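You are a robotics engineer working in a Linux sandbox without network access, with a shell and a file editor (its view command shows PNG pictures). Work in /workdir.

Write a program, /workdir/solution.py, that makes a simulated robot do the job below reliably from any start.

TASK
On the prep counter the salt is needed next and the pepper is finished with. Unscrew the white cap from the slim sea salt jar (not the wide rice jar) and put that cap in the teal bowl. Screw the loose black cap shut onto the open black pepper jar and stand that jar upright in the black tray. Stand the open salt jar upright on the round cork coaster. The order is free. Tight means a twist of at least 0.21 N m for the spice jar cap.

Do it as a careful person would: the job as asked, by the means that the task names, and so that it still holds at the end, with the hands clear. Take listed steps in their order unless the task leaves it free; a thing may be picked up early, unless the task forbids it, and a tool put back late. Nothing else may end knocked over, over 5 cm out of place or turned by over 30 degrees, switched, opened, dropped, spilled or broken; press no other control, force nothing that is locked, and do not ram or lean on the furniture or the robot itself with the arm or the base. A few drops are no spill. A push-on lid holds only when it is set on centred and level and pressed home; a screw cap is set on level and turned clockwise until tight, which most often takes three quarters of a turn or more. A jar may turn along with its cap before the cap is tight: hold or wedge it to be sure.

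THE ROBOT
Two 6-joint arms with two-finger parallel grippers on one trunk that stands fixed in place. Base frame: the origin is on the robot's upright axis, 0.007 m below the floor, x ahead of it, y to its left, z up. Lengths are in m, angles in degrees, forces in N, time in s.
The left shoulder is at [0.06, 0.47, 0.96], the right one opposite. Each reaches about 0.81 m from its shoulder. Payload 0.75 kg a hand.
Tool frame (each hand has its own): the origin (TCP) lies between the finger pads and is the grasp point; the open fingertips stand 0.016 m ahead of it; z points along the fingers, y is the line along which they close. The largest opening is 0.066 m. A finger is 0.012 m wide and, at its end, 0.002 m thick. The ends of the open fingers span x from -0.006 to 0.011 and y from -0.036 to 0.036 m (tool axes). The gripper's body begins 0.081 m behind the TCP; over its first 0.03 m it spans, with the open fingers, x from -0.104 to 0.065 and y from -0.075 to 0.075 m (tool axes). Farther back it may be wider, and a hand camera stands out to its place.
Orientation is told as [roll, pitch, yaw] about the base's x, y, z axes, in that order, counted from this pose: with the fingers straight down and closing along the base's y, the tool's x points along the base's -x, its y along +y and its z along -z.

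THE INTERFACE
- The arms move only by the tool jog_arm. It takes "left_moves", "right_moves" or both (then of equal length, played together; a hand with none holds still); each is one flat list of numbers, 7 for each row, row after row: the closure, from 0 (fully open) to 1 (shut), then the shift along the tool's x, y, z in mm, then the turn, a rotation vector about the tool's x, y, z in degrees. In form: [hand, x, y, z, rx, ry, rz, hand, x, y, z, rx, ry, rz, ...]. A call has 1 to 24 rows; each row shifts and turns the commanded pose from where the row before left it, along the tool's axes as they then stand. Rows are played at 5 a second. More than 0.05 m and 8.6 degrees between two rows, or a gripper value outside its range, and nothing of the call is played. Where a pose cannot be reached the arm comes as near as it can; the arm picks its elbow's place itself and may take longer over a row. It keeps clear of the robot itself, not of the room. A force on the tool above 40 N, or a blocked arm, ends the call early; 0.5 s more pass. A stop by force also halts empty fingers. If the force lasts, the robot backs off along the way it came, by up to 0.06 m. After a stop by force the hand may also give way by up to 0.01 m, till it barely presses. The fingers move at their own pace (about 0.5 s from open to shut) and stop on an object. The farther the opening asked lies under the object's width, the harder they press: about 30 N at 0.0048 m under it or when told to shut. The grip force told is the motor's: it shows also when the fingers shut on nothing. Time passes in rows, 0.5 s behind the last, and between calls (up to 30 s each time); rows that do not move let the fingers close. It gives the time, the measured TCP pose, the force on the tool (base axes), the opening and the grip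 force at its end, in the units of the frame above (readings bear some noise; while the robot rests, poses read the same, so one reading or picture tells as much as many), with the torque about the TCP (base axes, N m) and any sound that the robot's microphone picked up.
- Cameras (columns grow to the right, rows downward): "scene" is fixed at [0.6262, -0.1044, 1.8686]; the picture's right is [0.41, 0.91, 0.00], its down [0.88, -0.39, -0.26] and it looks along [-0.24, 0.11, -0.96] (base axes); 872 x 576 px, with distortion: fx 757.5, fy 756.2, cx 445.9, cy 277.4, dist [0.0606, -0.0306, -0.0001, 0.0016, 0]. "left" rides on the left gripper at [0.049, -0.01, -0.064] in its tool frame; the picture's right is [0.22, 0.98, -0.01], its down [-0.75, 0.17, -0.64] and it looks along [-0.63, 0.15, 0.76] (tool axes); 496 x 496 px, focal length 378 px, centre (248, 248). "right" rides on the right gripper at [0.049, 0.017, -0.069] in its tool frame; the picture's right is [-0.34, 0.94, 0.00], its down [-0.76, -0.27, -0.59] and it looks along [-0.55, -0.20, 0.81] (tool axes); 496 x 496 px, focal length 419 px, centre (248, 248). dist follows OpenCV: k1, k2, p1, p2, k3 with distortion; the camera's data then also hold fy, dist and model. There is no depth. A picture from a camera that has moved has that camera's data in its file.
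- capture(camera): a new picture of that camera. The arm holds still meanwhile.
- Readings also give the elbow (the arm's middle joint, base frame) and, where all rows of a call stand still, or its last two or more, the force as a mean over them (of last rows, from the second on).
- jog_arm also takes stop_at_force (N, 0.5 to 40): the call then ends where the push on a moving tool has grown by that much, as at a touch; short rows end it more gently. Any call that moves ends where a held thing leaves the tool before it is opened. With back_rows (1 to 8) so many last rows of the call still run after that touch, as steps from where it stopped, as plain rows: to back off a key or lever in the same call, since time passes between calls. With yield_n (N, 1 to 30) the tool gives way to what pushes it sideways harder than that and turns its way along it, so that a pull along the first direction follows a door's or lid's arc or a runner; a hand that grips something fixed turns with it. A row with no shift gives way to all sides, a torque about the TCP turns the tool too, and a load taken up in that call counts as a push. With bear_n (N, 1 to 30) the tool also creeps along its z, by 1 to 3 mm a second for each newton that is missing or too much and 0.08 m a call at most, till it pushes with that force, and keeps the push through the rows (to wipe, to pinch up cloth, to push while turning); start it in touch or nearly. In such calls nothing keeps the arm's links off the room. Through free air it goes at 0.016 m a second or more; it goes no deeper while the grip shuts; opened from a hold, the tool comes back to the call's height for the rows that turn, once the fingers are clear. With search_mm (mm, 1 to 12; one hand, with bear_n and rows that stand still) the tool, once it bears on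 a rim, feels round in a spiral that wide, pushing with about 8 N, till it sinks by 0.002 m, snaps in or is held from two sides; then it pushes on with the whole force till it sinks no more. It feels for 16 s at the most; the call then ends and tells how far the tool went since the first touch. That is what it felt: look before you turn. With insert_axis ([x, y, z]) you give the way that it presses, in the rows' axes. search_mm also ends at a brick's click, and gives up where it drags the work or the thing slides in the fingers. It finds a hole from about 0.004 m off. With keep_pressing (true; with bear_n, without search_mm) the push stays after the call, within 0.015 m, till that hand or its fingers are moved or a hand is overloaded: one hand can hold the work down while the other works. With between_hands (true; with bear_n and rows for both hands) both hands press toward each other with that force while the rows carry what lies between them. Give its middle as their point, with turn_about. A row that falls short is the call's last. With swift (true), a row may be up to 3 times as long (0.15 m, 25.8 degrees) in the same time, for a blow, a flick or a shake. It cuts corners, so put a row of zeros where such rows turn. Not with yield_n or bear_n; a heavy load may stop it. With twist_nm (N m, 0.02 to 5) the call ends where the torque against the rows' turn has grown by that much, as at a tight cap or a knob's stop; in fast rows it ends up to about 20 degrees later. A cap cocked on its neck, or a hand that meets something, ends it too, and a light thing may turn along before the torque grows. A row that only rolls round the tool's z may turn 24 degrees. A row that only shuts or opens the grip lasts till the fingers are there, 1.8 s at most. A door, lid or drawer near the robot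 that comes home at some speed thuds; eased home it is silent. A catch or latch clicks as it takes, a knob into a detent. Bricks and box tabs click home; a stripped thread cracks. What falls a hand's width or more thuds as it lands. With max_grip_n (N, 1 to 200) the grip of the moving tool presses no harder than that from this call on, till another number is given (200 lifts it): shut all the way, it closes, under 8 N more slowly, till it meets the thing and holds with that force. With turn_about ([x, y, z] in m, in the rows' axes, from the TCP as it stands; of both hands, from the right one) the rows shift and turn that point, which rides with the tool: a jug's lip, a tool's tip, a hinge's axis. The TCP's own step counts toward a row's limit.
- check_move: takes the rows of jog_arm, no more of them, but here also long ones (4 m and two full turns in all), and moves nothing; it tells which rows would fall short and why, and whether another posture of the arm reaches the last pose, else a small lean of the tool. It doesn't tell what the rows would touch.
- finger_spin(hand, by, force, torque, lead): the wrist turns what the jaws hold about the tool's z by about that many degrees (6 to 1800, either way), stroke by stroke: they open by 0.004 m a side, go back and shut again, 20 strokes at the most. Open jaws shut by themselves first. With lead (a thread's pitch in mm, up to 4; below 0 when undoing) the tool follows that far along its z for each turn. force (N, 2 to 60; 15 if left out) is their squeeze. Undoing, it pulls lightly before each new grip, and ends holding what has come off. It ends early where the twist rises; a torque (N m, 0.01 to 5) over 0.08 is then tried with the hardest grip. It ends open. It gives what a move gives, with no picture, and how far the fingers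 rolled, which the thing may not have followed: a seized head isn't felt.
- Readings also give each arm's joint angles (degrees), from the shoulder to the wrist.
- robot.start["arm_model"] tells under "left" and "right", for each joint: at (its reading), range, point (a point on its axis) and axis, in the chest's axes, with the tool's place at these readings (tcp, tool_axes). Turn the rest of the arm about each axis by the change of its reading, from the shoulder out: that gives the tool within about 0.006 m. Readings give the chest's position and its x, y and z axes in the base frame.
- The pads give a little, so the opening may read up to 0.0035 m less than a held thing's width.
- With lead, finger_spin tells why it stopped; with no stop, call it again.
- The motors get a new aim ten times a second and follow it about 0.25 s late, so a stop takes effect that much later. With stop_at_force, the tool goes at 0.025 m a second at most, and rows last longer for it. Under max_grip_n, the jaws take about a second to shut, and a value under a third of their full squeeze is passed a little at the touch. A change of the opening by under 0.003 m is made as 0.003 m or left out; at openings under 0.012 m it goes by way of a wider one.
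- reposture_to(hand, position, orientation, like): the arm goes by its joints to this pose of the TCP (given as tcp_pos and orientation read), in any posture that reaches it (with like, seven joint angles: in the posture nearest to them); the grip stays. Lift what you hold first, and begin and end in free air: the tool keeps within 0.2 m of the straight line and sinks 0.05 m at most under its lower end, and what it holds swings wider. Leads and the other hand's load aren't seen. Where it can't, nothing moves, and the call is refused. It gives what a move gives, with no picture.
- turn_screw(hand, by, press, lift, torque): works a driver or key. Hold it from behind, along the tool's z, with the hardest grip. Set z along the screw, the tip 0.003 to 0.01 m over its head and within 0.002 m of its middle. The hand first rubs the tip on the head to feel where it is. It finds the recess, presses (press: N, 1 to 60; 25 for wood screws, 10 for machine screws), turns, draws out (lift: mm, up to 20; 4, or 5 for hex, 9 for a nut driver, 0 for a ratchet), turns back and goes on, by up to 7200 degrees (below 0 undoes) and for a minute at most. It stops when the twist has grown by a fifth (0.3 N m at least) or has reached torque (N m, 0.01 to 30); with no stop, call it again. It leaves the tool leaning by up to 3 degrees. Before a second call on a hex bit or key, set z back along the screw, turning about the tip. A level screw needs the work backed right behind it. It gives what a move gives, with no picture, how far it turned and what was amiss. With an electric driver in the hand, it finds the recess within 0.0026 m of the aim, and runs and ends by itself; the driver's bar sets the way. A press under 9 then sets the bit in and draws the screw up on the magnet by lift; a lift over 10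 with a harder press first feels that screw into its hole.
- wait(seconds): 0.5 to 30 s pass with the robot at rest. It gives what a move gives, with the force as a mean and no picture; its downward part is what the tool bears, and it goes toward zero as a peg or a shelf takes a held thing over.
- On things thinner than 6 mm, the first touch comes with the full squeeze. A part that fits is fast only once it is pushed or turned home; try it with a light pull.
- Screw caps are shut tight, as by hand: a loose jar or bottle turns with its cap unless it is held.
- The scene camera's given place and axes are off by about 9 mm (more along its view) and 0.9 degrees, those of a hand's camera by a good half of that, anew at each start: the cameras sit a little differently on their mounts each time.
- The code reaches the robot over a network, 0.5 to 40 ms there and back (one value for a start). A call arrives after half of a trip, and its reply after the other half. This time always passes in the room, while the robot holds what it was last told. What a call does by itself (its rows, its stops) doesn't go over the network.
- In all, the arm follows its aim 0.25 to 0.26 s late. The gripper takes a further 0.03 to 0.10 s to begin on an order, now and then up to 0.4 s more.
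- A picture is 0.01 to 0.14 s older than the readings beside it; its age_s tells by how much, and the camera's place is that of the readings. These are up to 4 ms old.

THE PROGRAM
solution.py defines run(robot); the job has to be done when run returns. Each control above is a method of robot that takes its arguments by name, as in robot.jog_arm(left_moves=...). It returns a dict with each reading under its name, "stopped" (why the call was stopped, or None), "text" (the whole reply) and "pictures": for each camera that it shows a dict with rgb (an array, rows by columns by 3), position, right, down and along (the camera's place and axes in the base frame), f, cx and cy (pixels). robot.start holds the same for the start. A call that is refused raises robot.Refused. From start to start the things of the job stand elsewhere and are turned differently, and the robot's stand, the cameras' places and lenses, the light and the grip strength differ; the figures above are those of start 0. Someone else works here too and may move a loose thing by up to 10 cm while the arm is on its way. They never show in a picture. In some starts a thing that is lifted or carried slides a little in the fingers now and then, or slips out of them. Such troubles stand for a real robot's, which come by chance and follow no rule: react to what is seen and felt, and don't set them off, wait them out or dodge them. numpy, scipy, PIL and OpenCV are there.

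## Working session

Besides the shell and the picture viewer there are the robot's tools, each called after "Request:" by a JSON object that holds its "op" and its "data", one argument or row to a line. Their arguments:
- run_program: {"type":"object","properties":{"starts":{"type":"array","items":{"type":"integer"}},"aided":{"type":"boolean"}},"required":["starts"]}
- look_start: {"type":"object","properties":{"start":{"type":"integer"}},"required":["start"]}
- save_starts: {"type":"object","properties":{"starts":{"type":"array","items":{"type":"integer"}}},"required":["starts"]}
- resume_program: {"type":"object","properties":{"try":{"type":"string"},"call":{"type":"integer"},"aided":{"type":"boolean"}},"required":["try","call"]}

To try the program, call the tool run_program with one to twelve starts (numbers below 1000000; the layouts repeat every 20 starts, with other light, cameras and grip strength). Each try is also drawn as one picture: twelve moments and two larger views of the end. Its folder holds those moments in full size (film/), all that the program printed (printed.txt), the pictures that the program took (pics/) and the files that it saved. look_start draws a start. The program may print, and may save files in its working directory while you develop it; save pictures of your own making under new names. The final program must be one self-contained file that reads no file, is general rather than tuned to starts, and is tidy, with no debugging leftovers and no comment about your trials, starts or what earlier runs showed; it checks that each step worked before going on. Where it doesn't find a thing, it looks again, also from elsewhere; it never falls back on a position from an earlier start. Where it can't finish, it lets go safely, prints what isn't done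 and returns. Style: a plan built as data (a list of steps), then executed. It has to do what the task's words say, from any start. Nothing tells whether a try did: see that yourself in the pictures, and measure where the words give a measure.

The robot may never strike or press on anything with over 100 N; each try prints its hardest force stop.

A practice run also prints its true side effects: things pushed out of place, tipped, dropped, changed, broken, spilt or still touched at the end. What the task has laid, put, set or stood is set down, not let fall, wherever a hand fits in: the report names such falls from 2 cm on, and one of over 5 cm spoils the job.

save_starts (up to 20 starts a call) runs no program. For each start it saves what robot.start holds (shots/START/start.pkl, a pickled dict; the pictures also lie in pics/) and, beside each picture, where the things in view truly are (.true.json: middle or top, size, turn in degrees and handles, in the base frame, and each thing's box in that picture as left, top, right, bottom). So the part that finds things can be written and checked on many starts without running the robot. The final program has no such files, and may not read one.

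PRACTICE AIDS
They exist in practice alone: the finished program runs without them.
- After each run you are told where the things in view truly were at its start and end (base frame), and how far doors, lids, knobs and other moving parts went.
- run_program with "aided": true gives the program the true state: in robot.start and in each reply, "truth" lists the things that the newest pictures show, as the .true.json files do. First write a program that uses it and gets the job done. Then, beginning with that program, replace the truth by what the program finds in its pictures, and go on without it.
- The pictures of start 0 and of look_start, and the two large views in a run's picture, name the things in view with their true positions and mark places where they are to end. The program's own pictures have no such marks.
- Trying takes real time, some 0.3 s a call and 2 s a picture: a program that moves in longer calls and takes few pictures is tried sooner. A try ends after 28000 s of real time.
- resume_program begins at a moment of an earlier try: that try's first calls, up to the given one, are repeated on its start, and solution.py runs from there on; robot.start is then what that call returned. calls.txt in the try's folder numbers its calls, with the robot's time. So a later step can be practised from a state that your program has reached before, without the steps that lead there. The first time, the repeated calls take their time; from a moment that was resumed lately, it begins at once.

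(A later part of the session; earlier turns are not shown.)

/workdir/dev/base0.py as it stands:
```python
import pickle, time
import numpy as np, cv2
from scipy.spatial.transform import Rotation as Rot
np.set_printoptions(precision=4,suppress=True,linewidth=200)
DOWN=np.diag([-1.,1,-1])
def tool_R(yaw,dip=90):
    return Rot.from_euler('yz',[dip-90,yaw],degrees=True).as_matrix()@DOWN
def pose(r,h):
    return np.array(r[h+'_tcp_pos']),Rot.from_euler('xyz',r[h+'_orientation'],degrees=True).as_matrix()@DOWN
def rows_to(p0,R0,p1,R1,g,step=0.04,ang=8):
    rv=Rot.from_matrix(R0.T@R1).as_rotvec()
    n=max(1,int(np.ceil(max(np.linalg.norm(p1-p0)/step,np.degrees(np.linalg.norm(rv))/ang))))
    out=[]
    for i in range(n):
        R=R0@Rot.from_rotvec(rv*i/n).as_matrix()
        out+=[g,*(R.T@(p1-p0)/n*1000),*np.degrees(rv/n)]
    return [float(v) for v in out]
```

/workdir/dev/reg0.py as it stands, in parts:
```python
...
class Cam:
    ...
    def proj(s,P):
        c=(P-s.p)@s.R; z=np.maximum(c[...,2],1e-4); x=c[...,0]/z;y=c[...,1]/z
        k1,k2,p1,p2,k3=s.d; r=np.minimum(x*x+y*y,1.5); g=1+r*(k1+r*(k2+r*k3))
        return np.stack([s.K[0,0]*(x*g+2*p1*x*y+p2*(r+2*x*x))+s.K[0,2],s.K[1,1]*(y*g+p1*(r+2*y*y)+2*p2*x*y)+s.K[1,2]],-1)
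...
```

```bash
cd /workdir; ls runs/002_start0 runs/002_start0/*/ | head -60; cut -c1-260 runs/002_start0/printed.txt; head -5 runs/002_start0/calls.txt | cut -c1-300
```

```text
runs/002_start0:
calls.txt
film
film.png
pics
printed.txt
solution.py

runs/002_start0/film/:
00_0s.png
01_5s.png
02_5s.png
03_11s.png
04_11s.png
05_16s.png
06_16s.png
07_21s.png
08_21s.png
09_21s.png
10_21s.png
11_21s.png

runs/002_start0/pics/:
000_left.json
000_left.png
000_right.json
000_right.png
000_scene.json
000_scene.png
030_scene.json
030_scene.png
031_right.json
031_right.png
032_left.json
032_left.png
right 0.8 [ 0.268  -0.1114  1.1454] err [-0.2 -0.3  0. ] [-0.1 -0.   0. ] [-8.0, -11.9, -12.9] [0.32, -0.28, -0.07] [59.9, 15.9, 0.0, 51.9, 0.0, 113.1, 59.8] None []
right 1.5 [ 0.268  -0.1114  1.1454] err [-0.2 -0.3  0. ] [-0.1 -0.   0. ] [-7.6, -11.8, -12.9] [0.28, -0.3, -0.07] [59.9, 15.9, 0.0, 51.9, 0.0, 113.1, 59.8] None []
right 2.2 [ 0.268  -0.1114  1.1454] err [-0.2 -0.3  0. ] [-0.1 -0.   0. ] [-8.1, -11.1, -12.0] [0.3, -0.3, -0.06] [59.9, 15.9, 0.0, 51.9, 0.0, 113.1, 59.8] None []
t: 2.2
left_tcp_pos: [0.2998, 0.1887, 1.1472]
left_orientation: [0.4, 0.5, 0.0]
left_ft_force: [4.9, -6.2, 7.2]
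left_mean force: [5.06, -6.07, 7.91]
left_torque: [0.24, 0.17, 0.0]
left_width: 0.0659
left_gripper_force: 0.1
left_joint angles: [49.5, 5.3, 0.0, 66.5, 0.2, 108.9, 49.5]
left_elbow: [0.116, 0.4041, 1.2529]
right_tcp_pos: [0.2678, -0.1117, 1.1454]
right_orientation: [-0.8, 0.4, 0.1]
right_ft_force: [-8.1, -11.1, -12.0]
right_mean force: [-7.73, -12.36, -12.64]
right_torque: [0.3, -0.3, -0.06]
right_width: 0.0659
right_gripper_force: 0.1
right_joint angles: [59.9, 15.9, 0.0, 51.9, 0.0, 113.1, 59.8]
right_elbow: [0.1298, -0.3489, 1.2322]
right joints allow a turn about the tool's z of: [110.0, -230.0]
chest position: [-0.0, -0.0001, 0.9597]
chest axes: [[1.0, 0.0, 0.0], [0.0, 1.0, 0.0], [0.0, 0.0, 1.0]]
right 3.3 [ 0.36 -0.15  1.15] err [-0.9 -0.1  4.1] [ 0.4 -0.2  0. ] [-16.6, -18.7, -19.7] [0.29, -0.22, 0.0] [46.9, 22.8, 0.0, 39.2, 0.2, 117.5, 47.0] None []
right 4.0 [ 0.36 -0.15  1.15] err [-0.2 -0.6  4.3] [ 0.4 -0.2 -0.1] [-18.5, -18.8, -20.6] [0.33, -0.23, -0.04] [46.7, 22.9, 0.0, 39.0, 0.2, 117.6, 46.8] None []
right 4.7 [ 0.36 -0.15  1.15] err [-0.2 -0.6  4.3] [ 0.4 -0.2 -0.1] [-17.8, -18.9, -20.1] [0.28, -0.26, -0.02] [46.7, 22.9, 0.0, 39.0, 0.2, 117.6, 46.8] None []
right 5.4 [ 0.36 -0.15  1.15] err [-0.2 -0.6  4.3] [ 0.4 -0.2 -0.1] [-19.0, -18.7, -20.2] [0.31, -0.28, 0.01] [46.7, 22.9, 0.0, 39.0, 0.2, 117.6, 46.8] None []
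right 6.1 [ 0.362 -0.15   1.15 ] err [-0.9 -0.6  3.7] [ 0.4 -0.2 -0.1] [-18.6, -18.1, -20.5] [0.26, -0.21, -0.02] [46.6, 23.1, 0.0, 38.8, 0.2, 117.6, 46.7] None []
right 6.8 [ 0.364 -0.15   1.15 ] err [-1.5 -1.3  3.8] [ 0.4 -0.3 -0.1] [-17.3, -17.1, -18.1] [0.17, -0.17, 0.0] [46.4, 23.3, 0.0, 38.6, 0.2, 117.7, 46.5] None []
right 7.6 [ 0.366 -0.15   1.15 ] err [-1.4 -0.8  3.6] [ 0.4 -0.2 -0.1] [-19.0, -19.3, -22.2] [0.3, -0.28, -0.06] [46.3, 23.9, 0.0, 37.6, 0.2, 118.1, 46.4] None []
right 8.3 [ 0.368 -0.15   1.15 ] err [-2.  -0.1  3.6] [ 0.4 -0.2 -0.1] [-19.5, -18.1, -21.2] [0.31, -0.3, -0.07] [46.2, 24.4, 0.0, 36.7, 0.2, 118.4, 46.3] None []
right 9.0 [ 0.37 -0.15  1.15] err [-1.6 -0.3  2.4] [ 0.4 -0.3 -0.1] [-20.0, -18.6, -20.8] [0.34, -0.26, -0.05] [46.0, 24.8, 0.0, 36.2, 0.2, 118.5, 46.1] None []
right 9.8 [ 0.372 -0.15   1.15 ] err [-1.8 -0.3  3.2] [ 0.4 -0.3 -0.1] [-19.2, -19.1, -20.4] [0.27, -0.3, -0.03] [45.8, 25.4, 0.0, 35.2, 0.2, 118.9, 45.9] None []
right 10.5 [ 0.37 -0.15  1.15] err [ 0.5 -0.2  3.2] [ 0.5 -0.3 -0.1] [-1.7, -1.4, -0.7] [0.02, -0.01, -0.04] [45.8, 25.5, 0.0, 35.0, 0.2, 119.0, 45.9] None []
right 11.2 [ 0.368 -0.15   1.15 ] err [ 2.7  0.3 -2.3] [ 0.   0.2 -0.1] [15.4, 13.9, 15.7] [-0.29, 0.26, -0.02] [45.8, 25.4, 0.0, 36.3, 0.2, 118.5, 45.9] None []
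right 12.0 [ 0.366 -0.15   1.15 ] err [ 3.5  1.  -4.6] [-0.3  0.5  0.1] [16.1, 16.0, 14.5] [-0.02, -0.01, 0.01] [46.0, 25.4, 0.0, 36.9, 0.2, 118.3, 45.9] None []
right 12.8 [ 0.364 -0.15   1.15 ] err [ 4.7  1.5 -5.3] [-0.5  0.6  0.1] [19.1, 18.7, 17.2] [-0.11, 0.05, 0.02] [46.1, 25.4, 0.0, 37.1, 0.2, 118.3, 46.1] None []
right 13.5 [ 0.362 -0.15   1.15 ] err [ 4.6  2.1 -8.7] [-0.9  1.   0.1] [21.4, 20.6, 18.9] [-0.35, 0.27, 0.05] [46.3, 25.1, 0.0, 38.3, 0.2, 118.0, 46.3] None []
right 14.2 [ 0.36 -0.15  1.15] err [ 4.2  2.6 -9. ] [-0.9  1.   0.1] [21.0, 21.9, 18.1] [-0.31, 0.22, 0.04] [46.7, 24.5, 0.0, 39.3, 0.2, 117.5, 46.6] None []
right 14.9 [ 0.36  -0.15   1.152] err [  4.1   2.7 -11.1] [-0.9  1.   0.1] [4.6, 3.4, -3.1] [0.21, -0.27, 0.04] [46.7, 24.5, 0.0, 39.3, 0.2, 117.5, 46.6] None []
right 15.6 [ 0.36  -0.15   1.154] err [ 2.6  1.4 -7.7] [-0.7  0.8  0.1] [-7.3, -9.2, -14.6] [0.29, -0.31, 0.0] [46.7, 24.6, 0.0, 38.1, 0.2, 118.5, 46.6] None []
right 16.3 [ 0.36  -0.15   1.156] err [ 2.   0.9 -5.3] [-0.4  0.5  0.1] [-11.3, -13.0, -16.9] [0.29, -0.29, -0.02] [46.7, 24.6, 0.0, 37.0, 0.2, 119.1, 46.6] None []
right 17.0 [ 0.36  -0.15   1.158] err [ 1.  -0.3 -2.6] [-0.2  0.3  0.1] [-14.1, -14.6, -18.5] [0.31, -0.31, -0.03] [46.7, 24.7, 0.0, 35.9, 0.1, 119.8, 46.6] None []
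right 17.7 [ 0.36 -0.15  1.2 ] err [ -0.5  -2.1 -25.7] [ 0.3 -0.2  0.1] [-17.0, -18.6, -19.9] [0.21, -0.34, -0.01] [46.7, 28.1, 0.0, 25.8, 0.1, 125.9, 46.6] None []
left 21.0 [ 0.36 -0.12  1.05] err [-3.1 16.5  6.3] [2.6 3.3 2.9] [-4.4, 11.6, 5.7] [0.11, 0.0, 0.29] [63.5, 22.9, 0.0, 85.1, -70.1, 2.9, 72.8] None []
t: 21.0
left_tcp_pos: [0.3569, -0.1035, 1.0563]
left_orientation: [-5.2, -71.1, -55.1]
left_ft_force: [-4.4, 11.6, 5.7]
left_torque: [0.11, 0.0, 0.29]
left_width: 0.0659
left_gripper_force: 0.1
left_joint angles: [63.5, 22.9, 0.0, 85.1, -70.1, 2.9, 72.8]
left_elbow: [0.1368, 0.3171, 1.2129]
left hand out of reach, approached as far as the arm can: row 12 (row 12: the arm can't take that pose from this posture; short by 0.016 m and 5.0 degrees)
right_tcp_pos: [0.3595, -0.152, 1.1744]
right_orientation: [0.2, -0.1, 0.1]
right_ft_force: [-17.4, -18.0, -20.2]
right_torque: [0.22, -0.34, -0.01]
right_width: 0.0659
right_gripper_force: 0.0
right_joint angles: [46.7, 28.2, 0.0, 25.6, 0.1, 126.1, 46.6]
right_elbow: [0.1932, -0.329, 1.196]
left joints allow a turn about the tool's z of: [280.0, -110.0]
chest position: [-0.0, -0.0001, 0.9597]
chest axes: [[1.0, 0.0, 0.0], [0.0, 1.0, 0.0], [0.0, 0.0, 1.0]]
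-120 every row is in reach
-90 every row is in reach
-60 every row is in reach
-30 every row is in reach
0 every row is in reach
30 every row is in reach
60 every row is in reach
90 every row is in reach
120 every row is in reach
150 every row is in reach
180 every row is in reach
{'stopped': None, 'text': 'every row is in reach', 'every row is in reach': '', 'truth': [{'name': 'spice jar', 'centre': [0.51, 0.131, 0.953], 'size': [0.042, 0.042, 0.093], 'yaw': 100.0, 'tilt': 0, 'foot_top_z': [0.907, 1.0]}, {'name': 'spice jar cap', 'cent
1 0.8 s jog_arm
2 1.5 s jog_arm
3 2.2 s jog_arm
4 3.3 s jog_arm
5 4.0 s jog_arm
```

View /workdir/runs/002_start0/film.png

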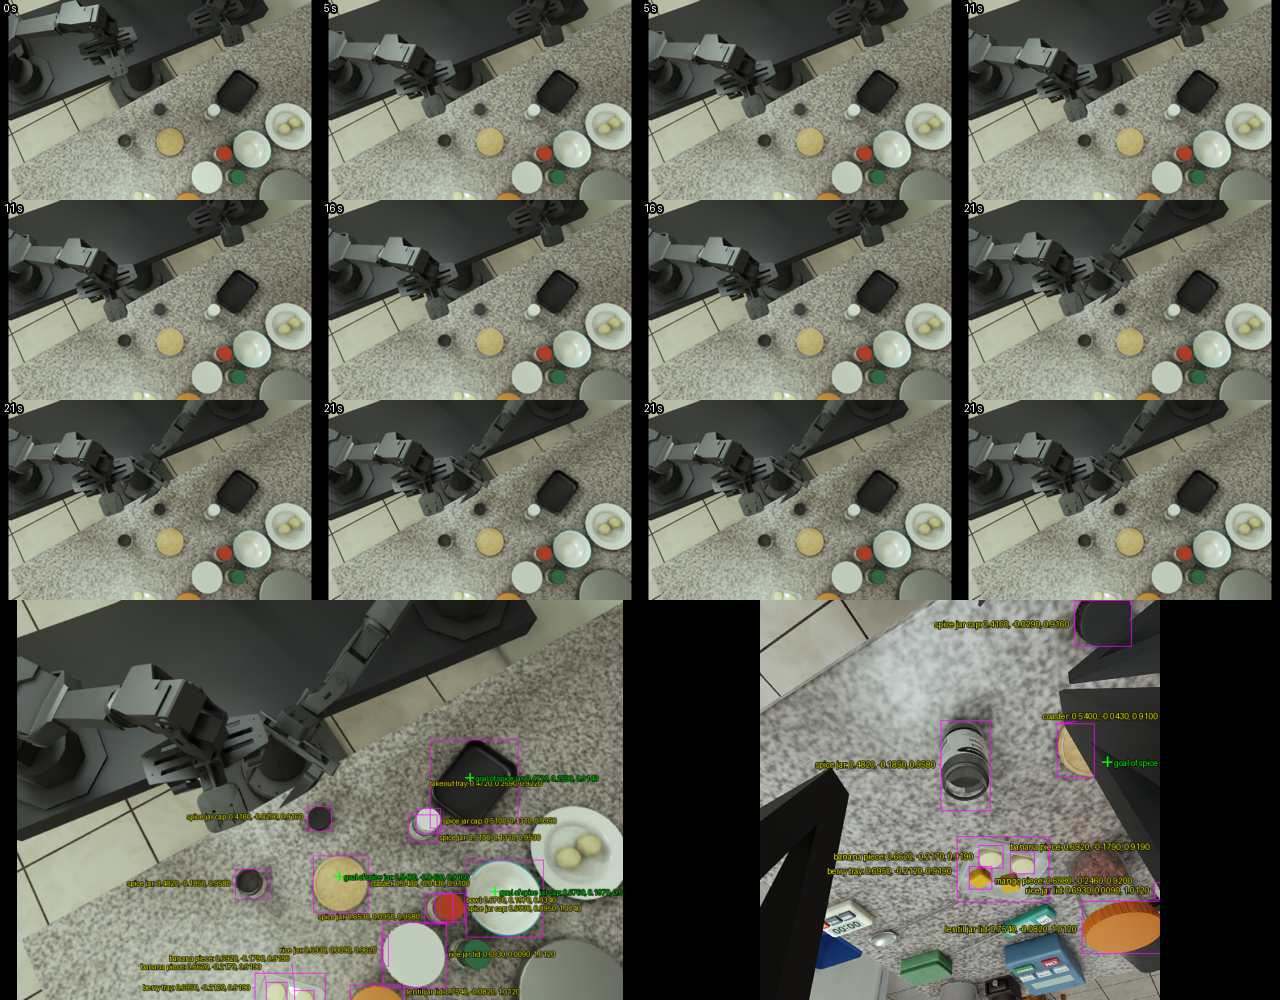

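```bash
cd /workdir; cat dev/base0.py - > solution.py <<'EOF'
def run(robot):
    r=robot.start
    cmd={h:pose(r,h) for h in('left','right')}
    log=[]
    def go(h,p,R,g=0,**k):
        p=np.array(p,float)
        r=robot.jog_arm(**{h+'_moves':rows_to(*cmd[h],p,R,g)},**k); cmd[h]=(p,R)
        q,Q=pose(r,h)
        print(h,r['t'],p,'err',(q-p)*1000,np.degrees(Rot.from_matrix(Q@R.T).as_rotvec()).round(1),r[h+'_ft_force'],r[h+'_joint angles'],r['stopped'])
        return r
    def cap(c):
        robot.wait(seconds=0.5); log.append(robot.capture(camera=c))
    roll=lambda a:Rot.from_euler('z',a,degrees=True).as_matrix()
    d=np.array([np.cos(np.radians(33)),np.sin(np.radians(33)),0]); S=np.array([.06,-.47,0])
    go('right',S+.45*d+[0,0,1.17],tool_R(33,70))
    go('right',S+.62*d+[0,0,1.35],tool_R(33,20))
    P=S+.66*d+[0,0,1.33]
    go('right',P,tool_R(33,0)); cap('scene')
    go('right',P,tool_R(33,0)@roll(90)); cap('scene')
    go('right',P,tool_R(33,0)@roll(170)); cap('scene')
    go('right',P,tool_R(33,0)@roll(170),.36); cap('scene')
    go('right',P,tool_R(33,0)); 
    go('right',P,tool_R(33,0)@roll(-90)); cap('scene')
    go('right',P,tool_R(33,0)); 
    go('right',S+.55*d+[0,0,1.36],tool_R(33,-80)); cap('scene')
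    for g in (0,.2,.4,.6,.8,1):
        r=go('right',*cmd['right'],g); cap('right'); print(g,log[-1]['right_width'])
    pickle.dump(log,open('log.pkl','wb'))
EOF
```

```text
(no output)
```

Request:
{"op": "run_program", "data": {
  "starts": [0],
  "aided": true
}}

```text
start 0: the program crashed; ended at 33 s after 25 calls; force stops 0; side effects: none; picture: runs/003_start0/film.png
truly, at the start (base frame, m): spice jar middle [0.51, 0.131, 0.953], turned 100.0 degrees; spice jar cap middle [0.51, 0.131, 0.995], turned 100.0 degrees; bowl middle [0.676, 0.197, 0.934], turned -68.0 degrees; spice jar middle [0.482, -0.185, 0.958], turned -142.0 degrees; takeout tray middle [0.472, 0.259, 0.922], turned 117.0 degrees; coaster middle [0.54, -0.043, 0.91], turned -91.0 degrees; spice jar cap middle [0.416, -0.029, 0.916], turned -142.0 degrees; spice jar cap middle [0.653, 0.095, 1.004], turned -83.0 degrees; spice jar middle [0.653, 0.095, 0.958], turned -83.0 degrees
truly, at the end (base frame, m): spice jar middle [0.51, 0.131, 0.953], turned 100.0 degrees; spice jar cap middle [0.51, 0.131, 0.995], turned 100.0 degrees; bowl middle [0.676, 0.197, 0.934], turned -68.0 degrees; spice jar middle [0.482, -0.185, 0.958], turned -142.0 degrees; takeout tray middle [0.472, 0.259, 0.922], turned 117.0 degrees; coaster middle [0.54, -0.043, 0.91], turned -91.0 degrees; spice jar cap middle [0.416, -0.029, 0.916], turned -142.0 degrees; spice jar cap middle [0.653, 0.095, 1.004], turned -83.0 degrees; spice jar middle [0.653, 0.095, 0.958], turned -83.0 degrees; rice jar lid middle [0.693, 0.009, 1.012], turned -83.0 degrees; lentil jar lid middle [0.754, -0.082, 1.012], turned -59.0 degrees
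right 1.7 [ 0.4374 -0.2249  1.17  ] err [ 2.8982  1.6124 -7.6   ] [-0.4  1.4 -0.4] [14.6, 10.3, 11.6] [32.8, 9.7, 0.0, 59.6, 0.4, 92.2, 0.3] None
right 3.2 [ 0.58   -0.1323  1.35  ] err [-47.8758 -33.3762 -54.4   ] [-8.3 13.9  0.4] [-11.8, -6.5, -9.6] [32.5, 27.7, 0.0, 16.3, 1.0, 82.3, -0.1] None
right 4.4 [ 0.6135 -0.1105  1.33  ] err [-43.6226 -32.0618 -86.4   ] [-9.6 15.9  0.1] [20.5, 12.2, 11.8] [32.5, 12.8, 0.0, 64.1, 1.2, 31.7, -0.6] None
right 8.4 [ 0.6135 -0.1105  1.33  ] err [-45.0226 -31.0618 -83.2   ] [-9.4 14.6  0.3] [19.5, 13.5, 12.2] [32.6, 12.3, 0.0, 65.0, 1.3, 30.2, 88.7] None
right 12.1 [ 0.6135 -0.1105  1.33  ] err [-45.0226 -31.4618 -83.3   ] [-9.4 14.7  0.2] [11.4, 7.6, 3.9] [32.6, 12.2, 0.0, 65.1, 1.1, 30.1, 169.0] None
right 14.1 [ 0.6135 -0.1105  1.33  ] err [-45.6226 -31.5618 -84.3   ] [-9.4 15.1  0.2] [14.1, 8.6, 8.1] [32.6, 12.2, 0.0, 65.1, 1.2, 30.4, 169.2] None
right 20.6 [ 0.6135 -0.1105  1.33  ] err [-45.3226 -31.7618 -85.    ] [-9.  15.3  0.2] [12.5, 7.7, 4.8] [32.6, 12.2, 0.0, 65.3, 1.2, 30.3, -0.5] None
right 23.5 [ 0.6135 -0.1105  1.33  ] err [-45.4226 -32.6618 -85.4   ] [-8.9 15.4 -0.2] [13.1, 8.4, 5.5] [32.6, 12.1, 0.0, 65.4, 0.6, 30.3, -89.7] None
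right 27.4 [ 0.6135 -0.1105  1.33  ] err [-45.9226 -31.8618 -85.4   ] [-9.9 14.9  0.3] [-4.4, -1.6, -10.6] [32.6, 12.1, 0.0, 65.4, 1.3, 30.5, -1.5] None
right 30.2 [ 0.5213 -0.1704  1.36  ] err [-41.4688 -30.3515 -38.9   ] [-8.7 14.3 -0.2] [-12.1, -10.0, -2.6] [32.8, 12.8, 0.0, 95.9, 0.4, -82.0, 0.0] None
right 31.9 [ 0.5213 -0.1704  1.36  ] err [-41.6688 -30.4515 -38.9   ] [-8.6 14.1 -0.2] [-13.4, -8.4, -2.7] [32.8, 12.9, 0.0, 95.8, 0.4, -82.3, 0.0] None
Traceback (most recent call last):
  File "solution.py", line 44, in run
    r=go('right',*cmd['right'],g); cap('right'); print(g,log[-1]['right_width'])
                                                         ~~~~~~~^^^^^^^^^^^^^^^
KeyError: 'right_width'
```

```bash
cd /workdir; ls runs/003_start0/pics/*.png; python3 -c "
import cv2,glob,numpy as np
f=sorted(glob.glob('runs/003_start0/pics/*scene.png'))[1:]
ims=[(255*(cv2.imread(x)/255.)**.6).astype(np.uint8) for x in f]
ims=[cv2.resize(i[130:576,50:620],None,fx=1.3,fy=1.3,interpolation=cv2.INTER_CUBIC) for i in ims]
cv2.imwrite('view/g.png',np.vstack([np.hstack(ims[j:j+2]) for j in range(0,6,2)]))
"
```

```text
runs/003_start0/pics/000_left.png
runs/003_start0/pics/000_right.png
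runs/003_start0/pics/000_scene.png
runs/003_start0/pics/006_scene.png
runs/003_start0/pics/009_scene.png
runs/003_start0/pics/012_scene.png
runs/003_start0/pics/015_scene.png
runs/003_start0/pics/020_scene.png
runs/003_start0/pics/025_scene.png
runs/003_start0/pics/028_right.png
```

View /workdir/view/g.png

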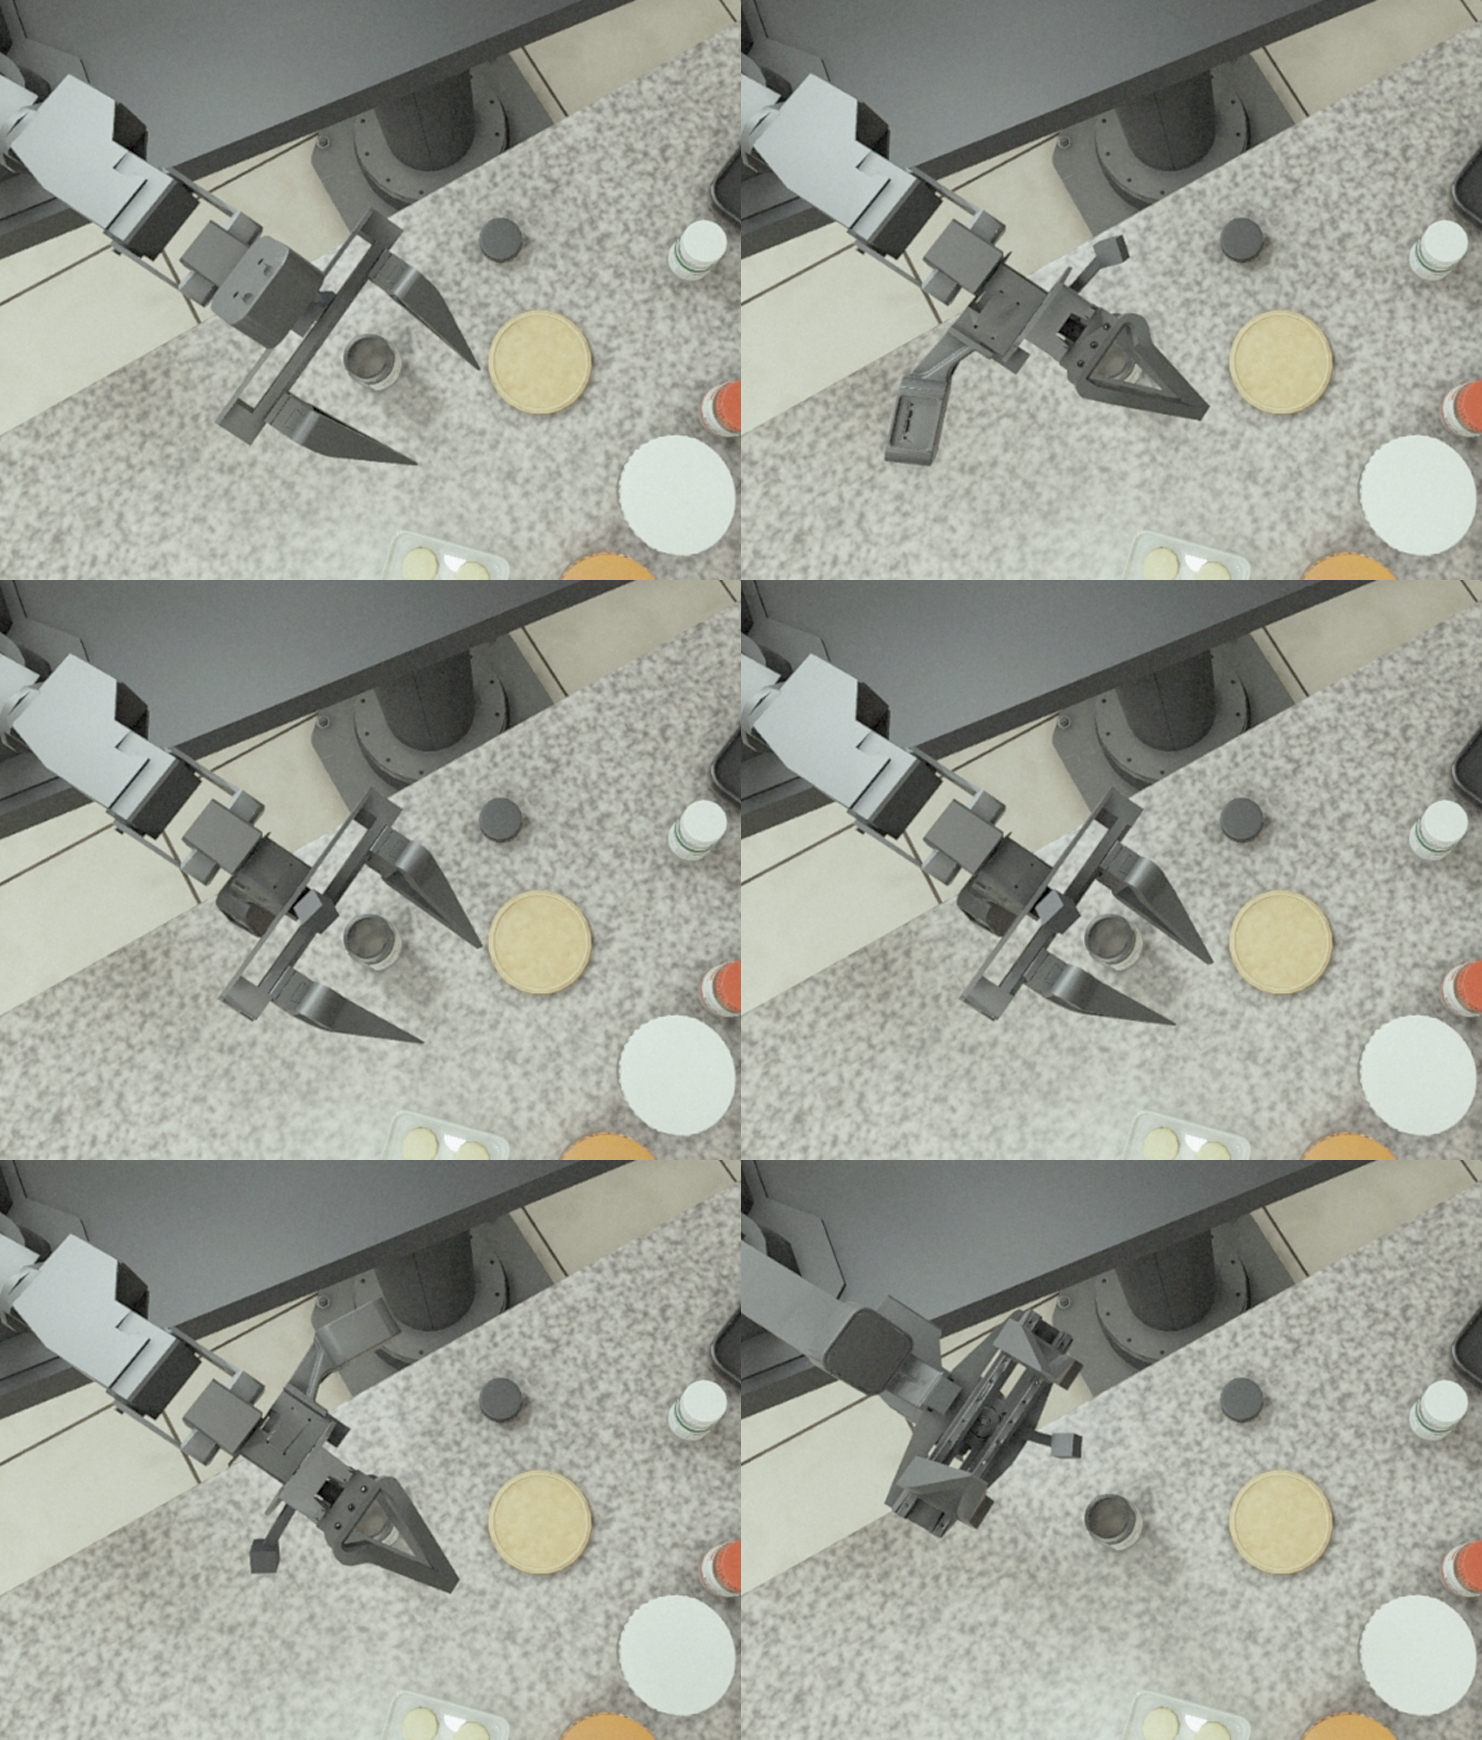

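```bash
cd /workdir; cat > dev/gshape.py <<'EOF'
import json
exec(open('dev/base0.py').read())
exec(open('dev/reg0.py').read().split('RES=')[0])
def load(n):
    p=json.load(open(f'runs/003_start0/pics/{n}_scene.json')); p['rgb']=(255*(cv2.imread(f'runs/003_start0/pics/{n}_scene.png')/255.)**.6).astype(np.uint8); return Cam(p)
roll=lambda a:Rot.from_euler('z',a,degrees=True).as_matrix()
out=[]
for n,p,e,rv,R,ax,off in [('009',[.6135,-.1105,1.33],[-45,-31,-83.2],[-9.4,14.6,.3],tool_R(33,0)@roll(90),(2,0),0),('006',[.6135,-.1105,1.33],[-43.6,-32,-86.4],[-9.6,15.9,.1],tool_R(33,0),(2,1),0),('025',[.5213,-.1704,1.36],[-41.5,-30.4,-38.9],[-8.7,14.3,-.2],tool_R(33,-80),(1,0),-.08)]:
    c=load(n); p=np.array(p)+np.array(e)/1000+[.007,0,0]; R=Rot.from_rotvec(np.radians(rv)).as_matrix()@R
    a=np.arange(-170,40,1/3) if ax[0]==2 else np.arange(-100,100,1/3); b=np.arange(-130,100,1/3)
    A,B=np.meshgrid(a,b)
    uv=c.proj(p+off*R[:,2]+A[...,None]*R[:,ax[0]]/1000+B[...,None]*R[:,ax[1]]/1000).astype(np.float32)
    im=cv2.remap(c.rgb,uv[...,0],uv[...,1],cv2.INTER_CUBIC); g=im.copy()
    for v in range(-160,100,20):
        x=int((v-a[0])*3);y=int((v-b[0])*3)
        cv2.line(g,(x,0),(x,999),(0,0,255),1);cv2.line(g,(0,y),(999,y),(0,0,255),1)
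        for q in(im,g):cv2.putText(q,str(v),(x,12),0,.4,(0,255,255),1);cv2.putText(q,str(v),(0,y),0,.4,(0,255,255),1)
    out.append(cv2.addWeighted(im,.65,g,.35,0))
cv2.imwrite('view/g.png',np.hstack(out))
EOF
python3 dev/gshape.py
```

```text
(no output)
```

View /workdir/view/g.png

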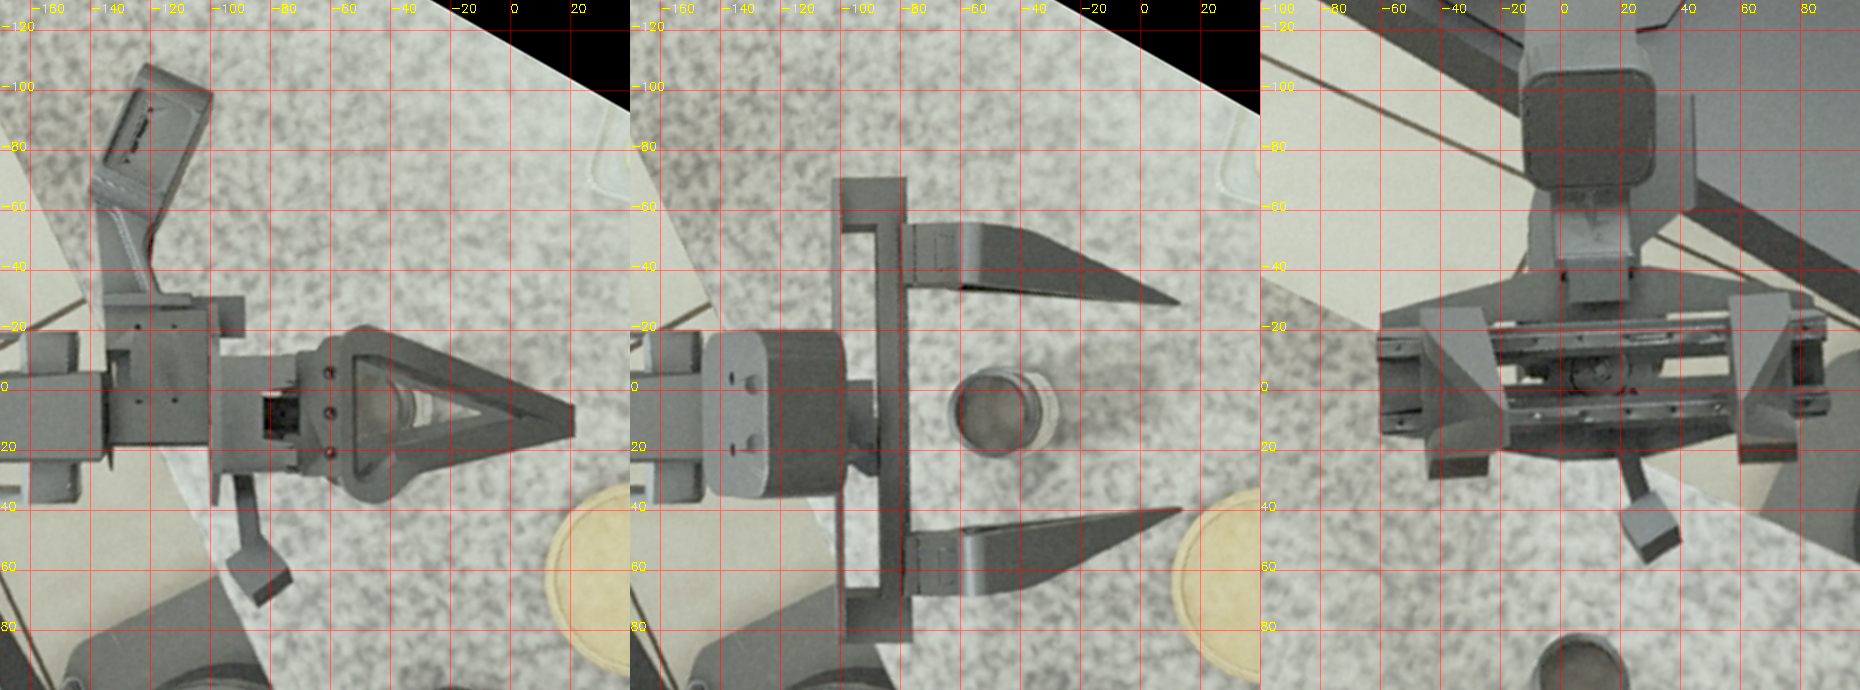

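```bash
cd /workdir
cat > dev/base1.py <<'EOF'
import pickle, time
import numpy as np, cv2
from scipy.spatial.transform import Rotation as Rot
np.set_printoptions(precision=2,suppress=True,linewidth=200)
DOWN=np.diag([-1.,1,-1])
SIDE={'right':1,'left':-1}
def Ry(a):
    c,s=np.cos(np.radians(a)),np.sin(np.radians(a)); return np.array([[c,0,s],[0,1,0],[-s,0,c]])
def Rz(a):
    c,s=np.cos(np.radians(a)),np.sin(np.radians(a)); return np.array([[c,-s,0],[s,c,0],[0,0,1]])
def fk(h,u):
    A=Rz(u[0]);B=A@Ry(u[1]);C=B@Ry(u[2]);R=C@Rz(u[3])@Ry(u[4])@Rz(u[5])
    return np.array([.06,-.47*SIDE[h],.9597])+B@[.05955,0,.3]+C[:,2]*.3+R[:,2]*.1997,R
def ik(h,p,dip,roll=0):
    d=np.array(p)-[.06,-.47*SIDE[h],.9597]; az=np.degrees(np.arctan2(d[1],d[0]))
    r=np.hypot(*d[:2])-.1997*np.cos(np.radians(dip)); z=d[2]+.1997*np.sin(np.radians(dip))
    L=np.hypot(.05955,.3); k=np.degrees(np.arctan2(.05955,.3)); D=np.hypot(r,z)
    c=(D*D-L*L-.09)/(.6*L)
    if c>.999: return None
    e=np.arccos(c); s=np.degrees(np.arctan2(r,z)-np.arctan2(.3*np.sin(e),L+.3*c))-k; e=np.degrees(e)+k
    u=np.array([az,s,e,0,dip+90-s-e,roll])
    return u if u[4]<124 and u[1]<68 else None
def joints(r,h):
    s=SIDE[h]; return np.array(r[h+'_joint angles'])[[0,1,3,4,5,6]]*[s,1,1,s,1,s]
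def pose(r,h):
    return np.array(r[h+'_tcp_pos']),Rot.from_euler('xyz',r[h+'_orientation'],degrees=True).as_matrix()@DOWN
EOF
cat dev/base1.py - > solution.py <<'EOF'
def run(robot):
    r=robot.start
    cu={h:joints(r,h) for h in SIDE}; cp={h:pose(r,h) for h in SIDE}
    log=[]
    def go(h,u,g=0,pic=True):
        n=int(np.ceil(max(np.abs((u-cu[h])/[3,3,3,5,5,5]).max(),np.degrees(Rot.from_matrix(fk(h,u)[1].T@cp[h][1]).magnitude())/6,1)))
        rows=[]
        for i in range(1,n+1):
            p,R=fk(h,cu[h]+(u-cu[h])*i/n); p0,R0=cp[h]
            rows.append([g,*(R0.T@(p-p0)*1000),*np.degrees(Rot.from_matrix(R0.T@R).as_rotvec())]); cp[h]=(p,R)
        rows.append([g,0,0,0,0,0,0])
        prev=cu[h];cu[h]=u
        for i in range(0,len(rows),24):
            r=robot.jog_arm(**{h+'_moves':[float(v) for w in rows[i:i+24] for v in w]})
            if r['stopped'] or 'reach' in r['text']: print(r['stopped'],[l for l in r['text'].split('\n') if 'reach' in l])
        print(h,u,joints(r,h)-u,r[h+'_ft_force'],r[h+'_width'])
        log.append(dict(h=h,u=u,prev=prev,r=r,pic=robot.capture(camera=h)['pictures'][h] if pic else None))
    park={h:ik(h,[.3,-.47*SIDE[h],1.16],90) for h in SIDE}
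    for h in SIDE: go(h,park[h])
    scene=[robot.capture(camera='scene') for i in range(2)]
    rng=np.random.default_rng(1)
    for h in SIDE:
        s=SIDE[h]
        for roll in (-60,-20,20,60,100): go(h,ik(h,[.44,-.25*s,1.09],90,roll*s))
        k=0
        while k<24:
            dip=rng.choice([90,90,80,70,60,50]); 
            u=ik(h,[rng.uniform(.34,.56),-s*rng.uniform(-.1,.35),rng.uniform(1.07,1.13)],dip,s*rng.uniform(-30,90) if dip>75 else rng.uniform(-20,20))
            if u is None: continue
            k+=1; go(h,u,g=[0,0,0,.3,.6,.9][k%6])
        go(h,park[h])
    pickle.dump(dict(start=robot.start,scene=scene,log=log),open('log.pkl','wb'))
    print(' '*3000)
EOF
```

```text
(no output)
```

Request:
{"op": "run_program", "data": {
  "starts": [0,2,8],
  "aided": true
}}

```text
start 0: the program ran to its end; ended at 196 s after 128 calls; force stops 0; side effects: none; picture: runs/004_start0/film.png
truly, at the start (base frame, m): spice jar middle [0.51, 0.131, 0.953], turned 100.0 degrees; spice jar cap middle [0.51, 0.131, 0.995], turned 100.0 degrees; bowl middle [0.676, 0.197, 0.934], turned -68.0 degrees; spice jar middle [0.482, -0.185, 0.958], turned -142.0 degrees; takeout tray middle [0.472, 0.259, 0.922], turned 117.0 degrees; coaster middle [0.54, -0.043, 0.91], turned -91.0 degrees; spice jar cap middle [0.416, -0.029, 0.916], turned -142.0 degrees; spice jar cap middle [0.653, 0.095, 1.004], turned -83.0 degrees; spice jar middle [0.653, 0.095, 0.958], turned -83.0 degrees
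truly, at the end (base frame, m): spice jar middle [0.51, 0.131, 0.953], turned 100.0 degrees; spice jar cap middle [0.51, 0.131, 0.995], turned 100.0 degrees; bowl middle [0.676, 0.197, 0.934], turned -68.0 degrees; spice jar middle [0.482, -0.185, 0.958], turned -142.0 degrees; takeout tray middle [0.472, 0.259, 0.922], turned 117.0 degrees; coaster middle [0.54, -0.043, 0.91], turned -91.0 degrees; drinking glass middle [0.664, 0.508, 0.959], turned -87.0 degrees; lime half middle [0.618, 0.648, 0.932], turned -77.0 degrees; dough ball middle [0.658, 0.391, 0.928], turned -83.0 degrees; side plate middle [0.661, 0.368, 0.918], turned -83.0 degrees; dough ball middle [0.664, 0.345, 0.928], turned -83.0 degrees
truly, parts that move: kitchen timer minute button slides from 0 (shut) to 3 (open) mm: -0 at the start, -0 to -0 on the way, -0 at the end; kitchen timer second button slides from 0 (shut) to 3 (open) mm: -0 at the start, -0 to -0 on the way, -0 at the end; kitchen timer start button slides from 0 (shut) to 3 (open) mm: -0 at the start, -0 to -0 on the way, -0 at the end

start 2: the program ran to its end; ended at 200 s after 128 calls; force stops 0; side effects: none; picture: runs/004_start2/film.png
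truly, at the start (base frame, m): spice jar middle [0.374, 0.065, 0.95], turned 178.0 degrees; spice jar cap middle [0.374, 0.065, 0.992], turned 178.0 degrees; bowl middle [0.664, 0.147, 0.929], turned -82.0 degrees; spice jar middle [0.529, -0.241, 0.955], turned 166.0 degrees; takeout tray middle [0.38, 0.274, 0.918], turned -47.0 degrees; coaster middle [0.488, -0.052, 0.906], turned 77.0 degrees; spice jar cap middle [0.372, -0.058, 0.912], turned -90.0 degrees; lentil jar lid middle [0.58, -0.139, 1.008], turned -100.0 degrees; lentil jar middle [0.58, -0.139, 0.958], turned -100.0 degrees; spice jar cap middle [0.611, 0.045, 1.001], turned -97.0 degrees; rice jar lid middle [0.63, -0.047, 1.008], turned -97.0 degrees; spice jar middle [0.611, 0.045, 0.955], turned -97.0 degrees; rice jar middle [0.63, -0.047, 0.958], turned -97.0 degrees; banana piece middle [0.604, -0.252, 0.916], turned -97.0 degrees; banana piece middle [0.598, -0.299, 0.916], turned -77.0 degrees
truly, at the end (base frame, m): spice jar middle [0.374, 0.065, 0.95], turned 178.0 degrees; spice jar cap middle [0.374, 0.065, 0.992], turned 178.0 degrees; bowl middle [0.664, 0.147, 0.929], turned -82.0 degrees; spice jar middle [0.529, -0.241, 0.955], turned 166.0 degrees; takeout tray middle [0.38, 0.274, 0.918], turned -47.0 degrees; coaster middle [0.488, -0.052, 0.906], turned 77.0 degrees; kitchen timer minute button middle [0.522, -0.516, 0.924], slid to -0.0 (shut 0.0, open 0.003); kitchen timer second button middle [0.518, -0.543, 0.924], slid to -0.0 (shut 0.0, open 0.003); kitchen timer start button middle [0.515, -0.57, 0.924], slid to -0.0 (shut 0.0, open 0.003); kitchen timer middle [0.534, -0.545, 0.912], turned -97.0 degrees; spoon middle [0.622, -0.47, 0.907], turned -89.0 degrees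; banana piece middle [0.598, -0.299, 0.916], turned -77.0 degrees; banana piece middle [0.604, -0.252, 0.916], turned -97.0 degrees; drinking glass middle [0.688, 0.449, 0.954], turned -97.0 degrees; berry tray middle [0.624, -0.278, 0.916], turned -97.0 degrees; mango piece middle [0.644, -0.305, 0.917], turned -37.0 degrees
truly, parts that move: kitchen timer minute button slides from 0 (shut) to 3 (open) mm: -0 at the start, -0 to -0 on the way, -0 at the end; kitchen timer second button slides from 0 (shut) to 3 (open) mm: -0 at the start, -0 to -0 on the way, -0 at the end; kitchen timer start button slides from 0 (shut) to 3 (open) mm: -0 at the start, -0 to -0 on the way, -0 at the end; probe thermometer button slides from 0 (shut) to 3 (open) mm: -0 at the start, -0 to -0 on the way, -0 at the end

start 8: the program ran to its end; ended at 197 s after 128 calls; force stops 0; side effects: none; picture: runs/004_start8/film.png
truly, at the start (base frame, m): spice jar middle [0.386, -0.041, 0.951], turned -81.0 degrees; spice jar cap middle [0.386, -0.041, 0.993], turned -81.0 degrees; bowl middle [0.626, 0.136, 0.931], turned -176.0 degrees; spice jar middle [0.499, -0.231, 0.956], turned -168.0 degrees; takeout tray middle [0.431, 0.132, 0.919], turned 70.0 degrees; coaster middle [0.522, -0.075, 0.908], turned 81.0 degrees; spice jar cap middle [0.36, -0.175, 0.913], turned -115.0 degrees; spice jar cap middle [0.601, 0.032, 1.002], turned -84.0 degrees; lentil jar lid middle [0.627, -0.172, 1.009], turned -64.0 degrees; spice jar middle [0.601, 0.032, 0.956], turned -84.0 degrees; lentil jar middle [0.627, -0.172, 0.959], turned -64.0 degrees; rice jar lid middle [0.648, -0.055, 1.009], turned -79.0 degrees; banana piece middle [0.642, -0.291,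 0.918], turned -56.0 degrees; rice jar middle [0.648, -0.055, 0.959], turned -79.0 degrees; spice jar cap middle [0.681, 0.036, 1.002], turned -74.0 degrees; mango piece middle [0.68, -0.265, 0.918], turned -16.0 degrees
truly, at the end (base frame, m): spice jar middle [0.386, -0.041, 0.951], turned -81.0 degrees; spice jar cap middle [0.386, -0.041, 0.993], turned -81.0 degrees; bowl middle [0.626, 0.136, 0.931], turned -176.0 degrees; spice jar middle [0.499, -0.231, 0.956], turned -168.0 degrees; takeout tray middle [0.431, 0.132, 0.919], turned 70.0 degrees; coaster middle [0.522, -0.075, 0.908], turned 81.0 degrees; lime half middle [0.537, 0.576, 0.929], turned -84.0 degrees; drinking glass middle [0.585, 0.443, 0.956], turned -84.0 degrees; orange half middle [0.532, 0.672, 0.933], turned -84.0 degrees; spice jar cap middle [0.36, -0.175, 0.913], turned -115.0 degrees; chopping board middle [0.581, 0.613, 0.91], turned -84.0 degrees; grapefruit half middle [0.623, 0.57, 0.936], turned -84.0 degrees; kitchen timer minute button middle [0.64, -0.535, 0.925], slid to -0.0 (shut 0.0, open 0.003); kitchen timer second button middle [0.643, -0.562, 0.925], slid to -0.0 (shut 0.0, open 0.003); kitchen timer start button middle [0.646, -0.589, 0.925], slid to -0.0 (shut 0.0, open 0.003); dough ball middle [0.644, 0.332, 0.926], turned -100.0 degrees
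truly, parts that move: kitchen timer minute button slides from 0 (shut) to 3 (open) mm: -0 at the start, -0 to -0 on the way, -0 at the end; kitchen timer second button slides from 0 (shut) to 3 (open) mm: -0 at the start, -0 to -0 on the way, -0 at the end; kitchen timer start button slides from 0 (shut) to 3 (open) mm: -0 at the start, -0 to -0 on the way, -0 at the end
```

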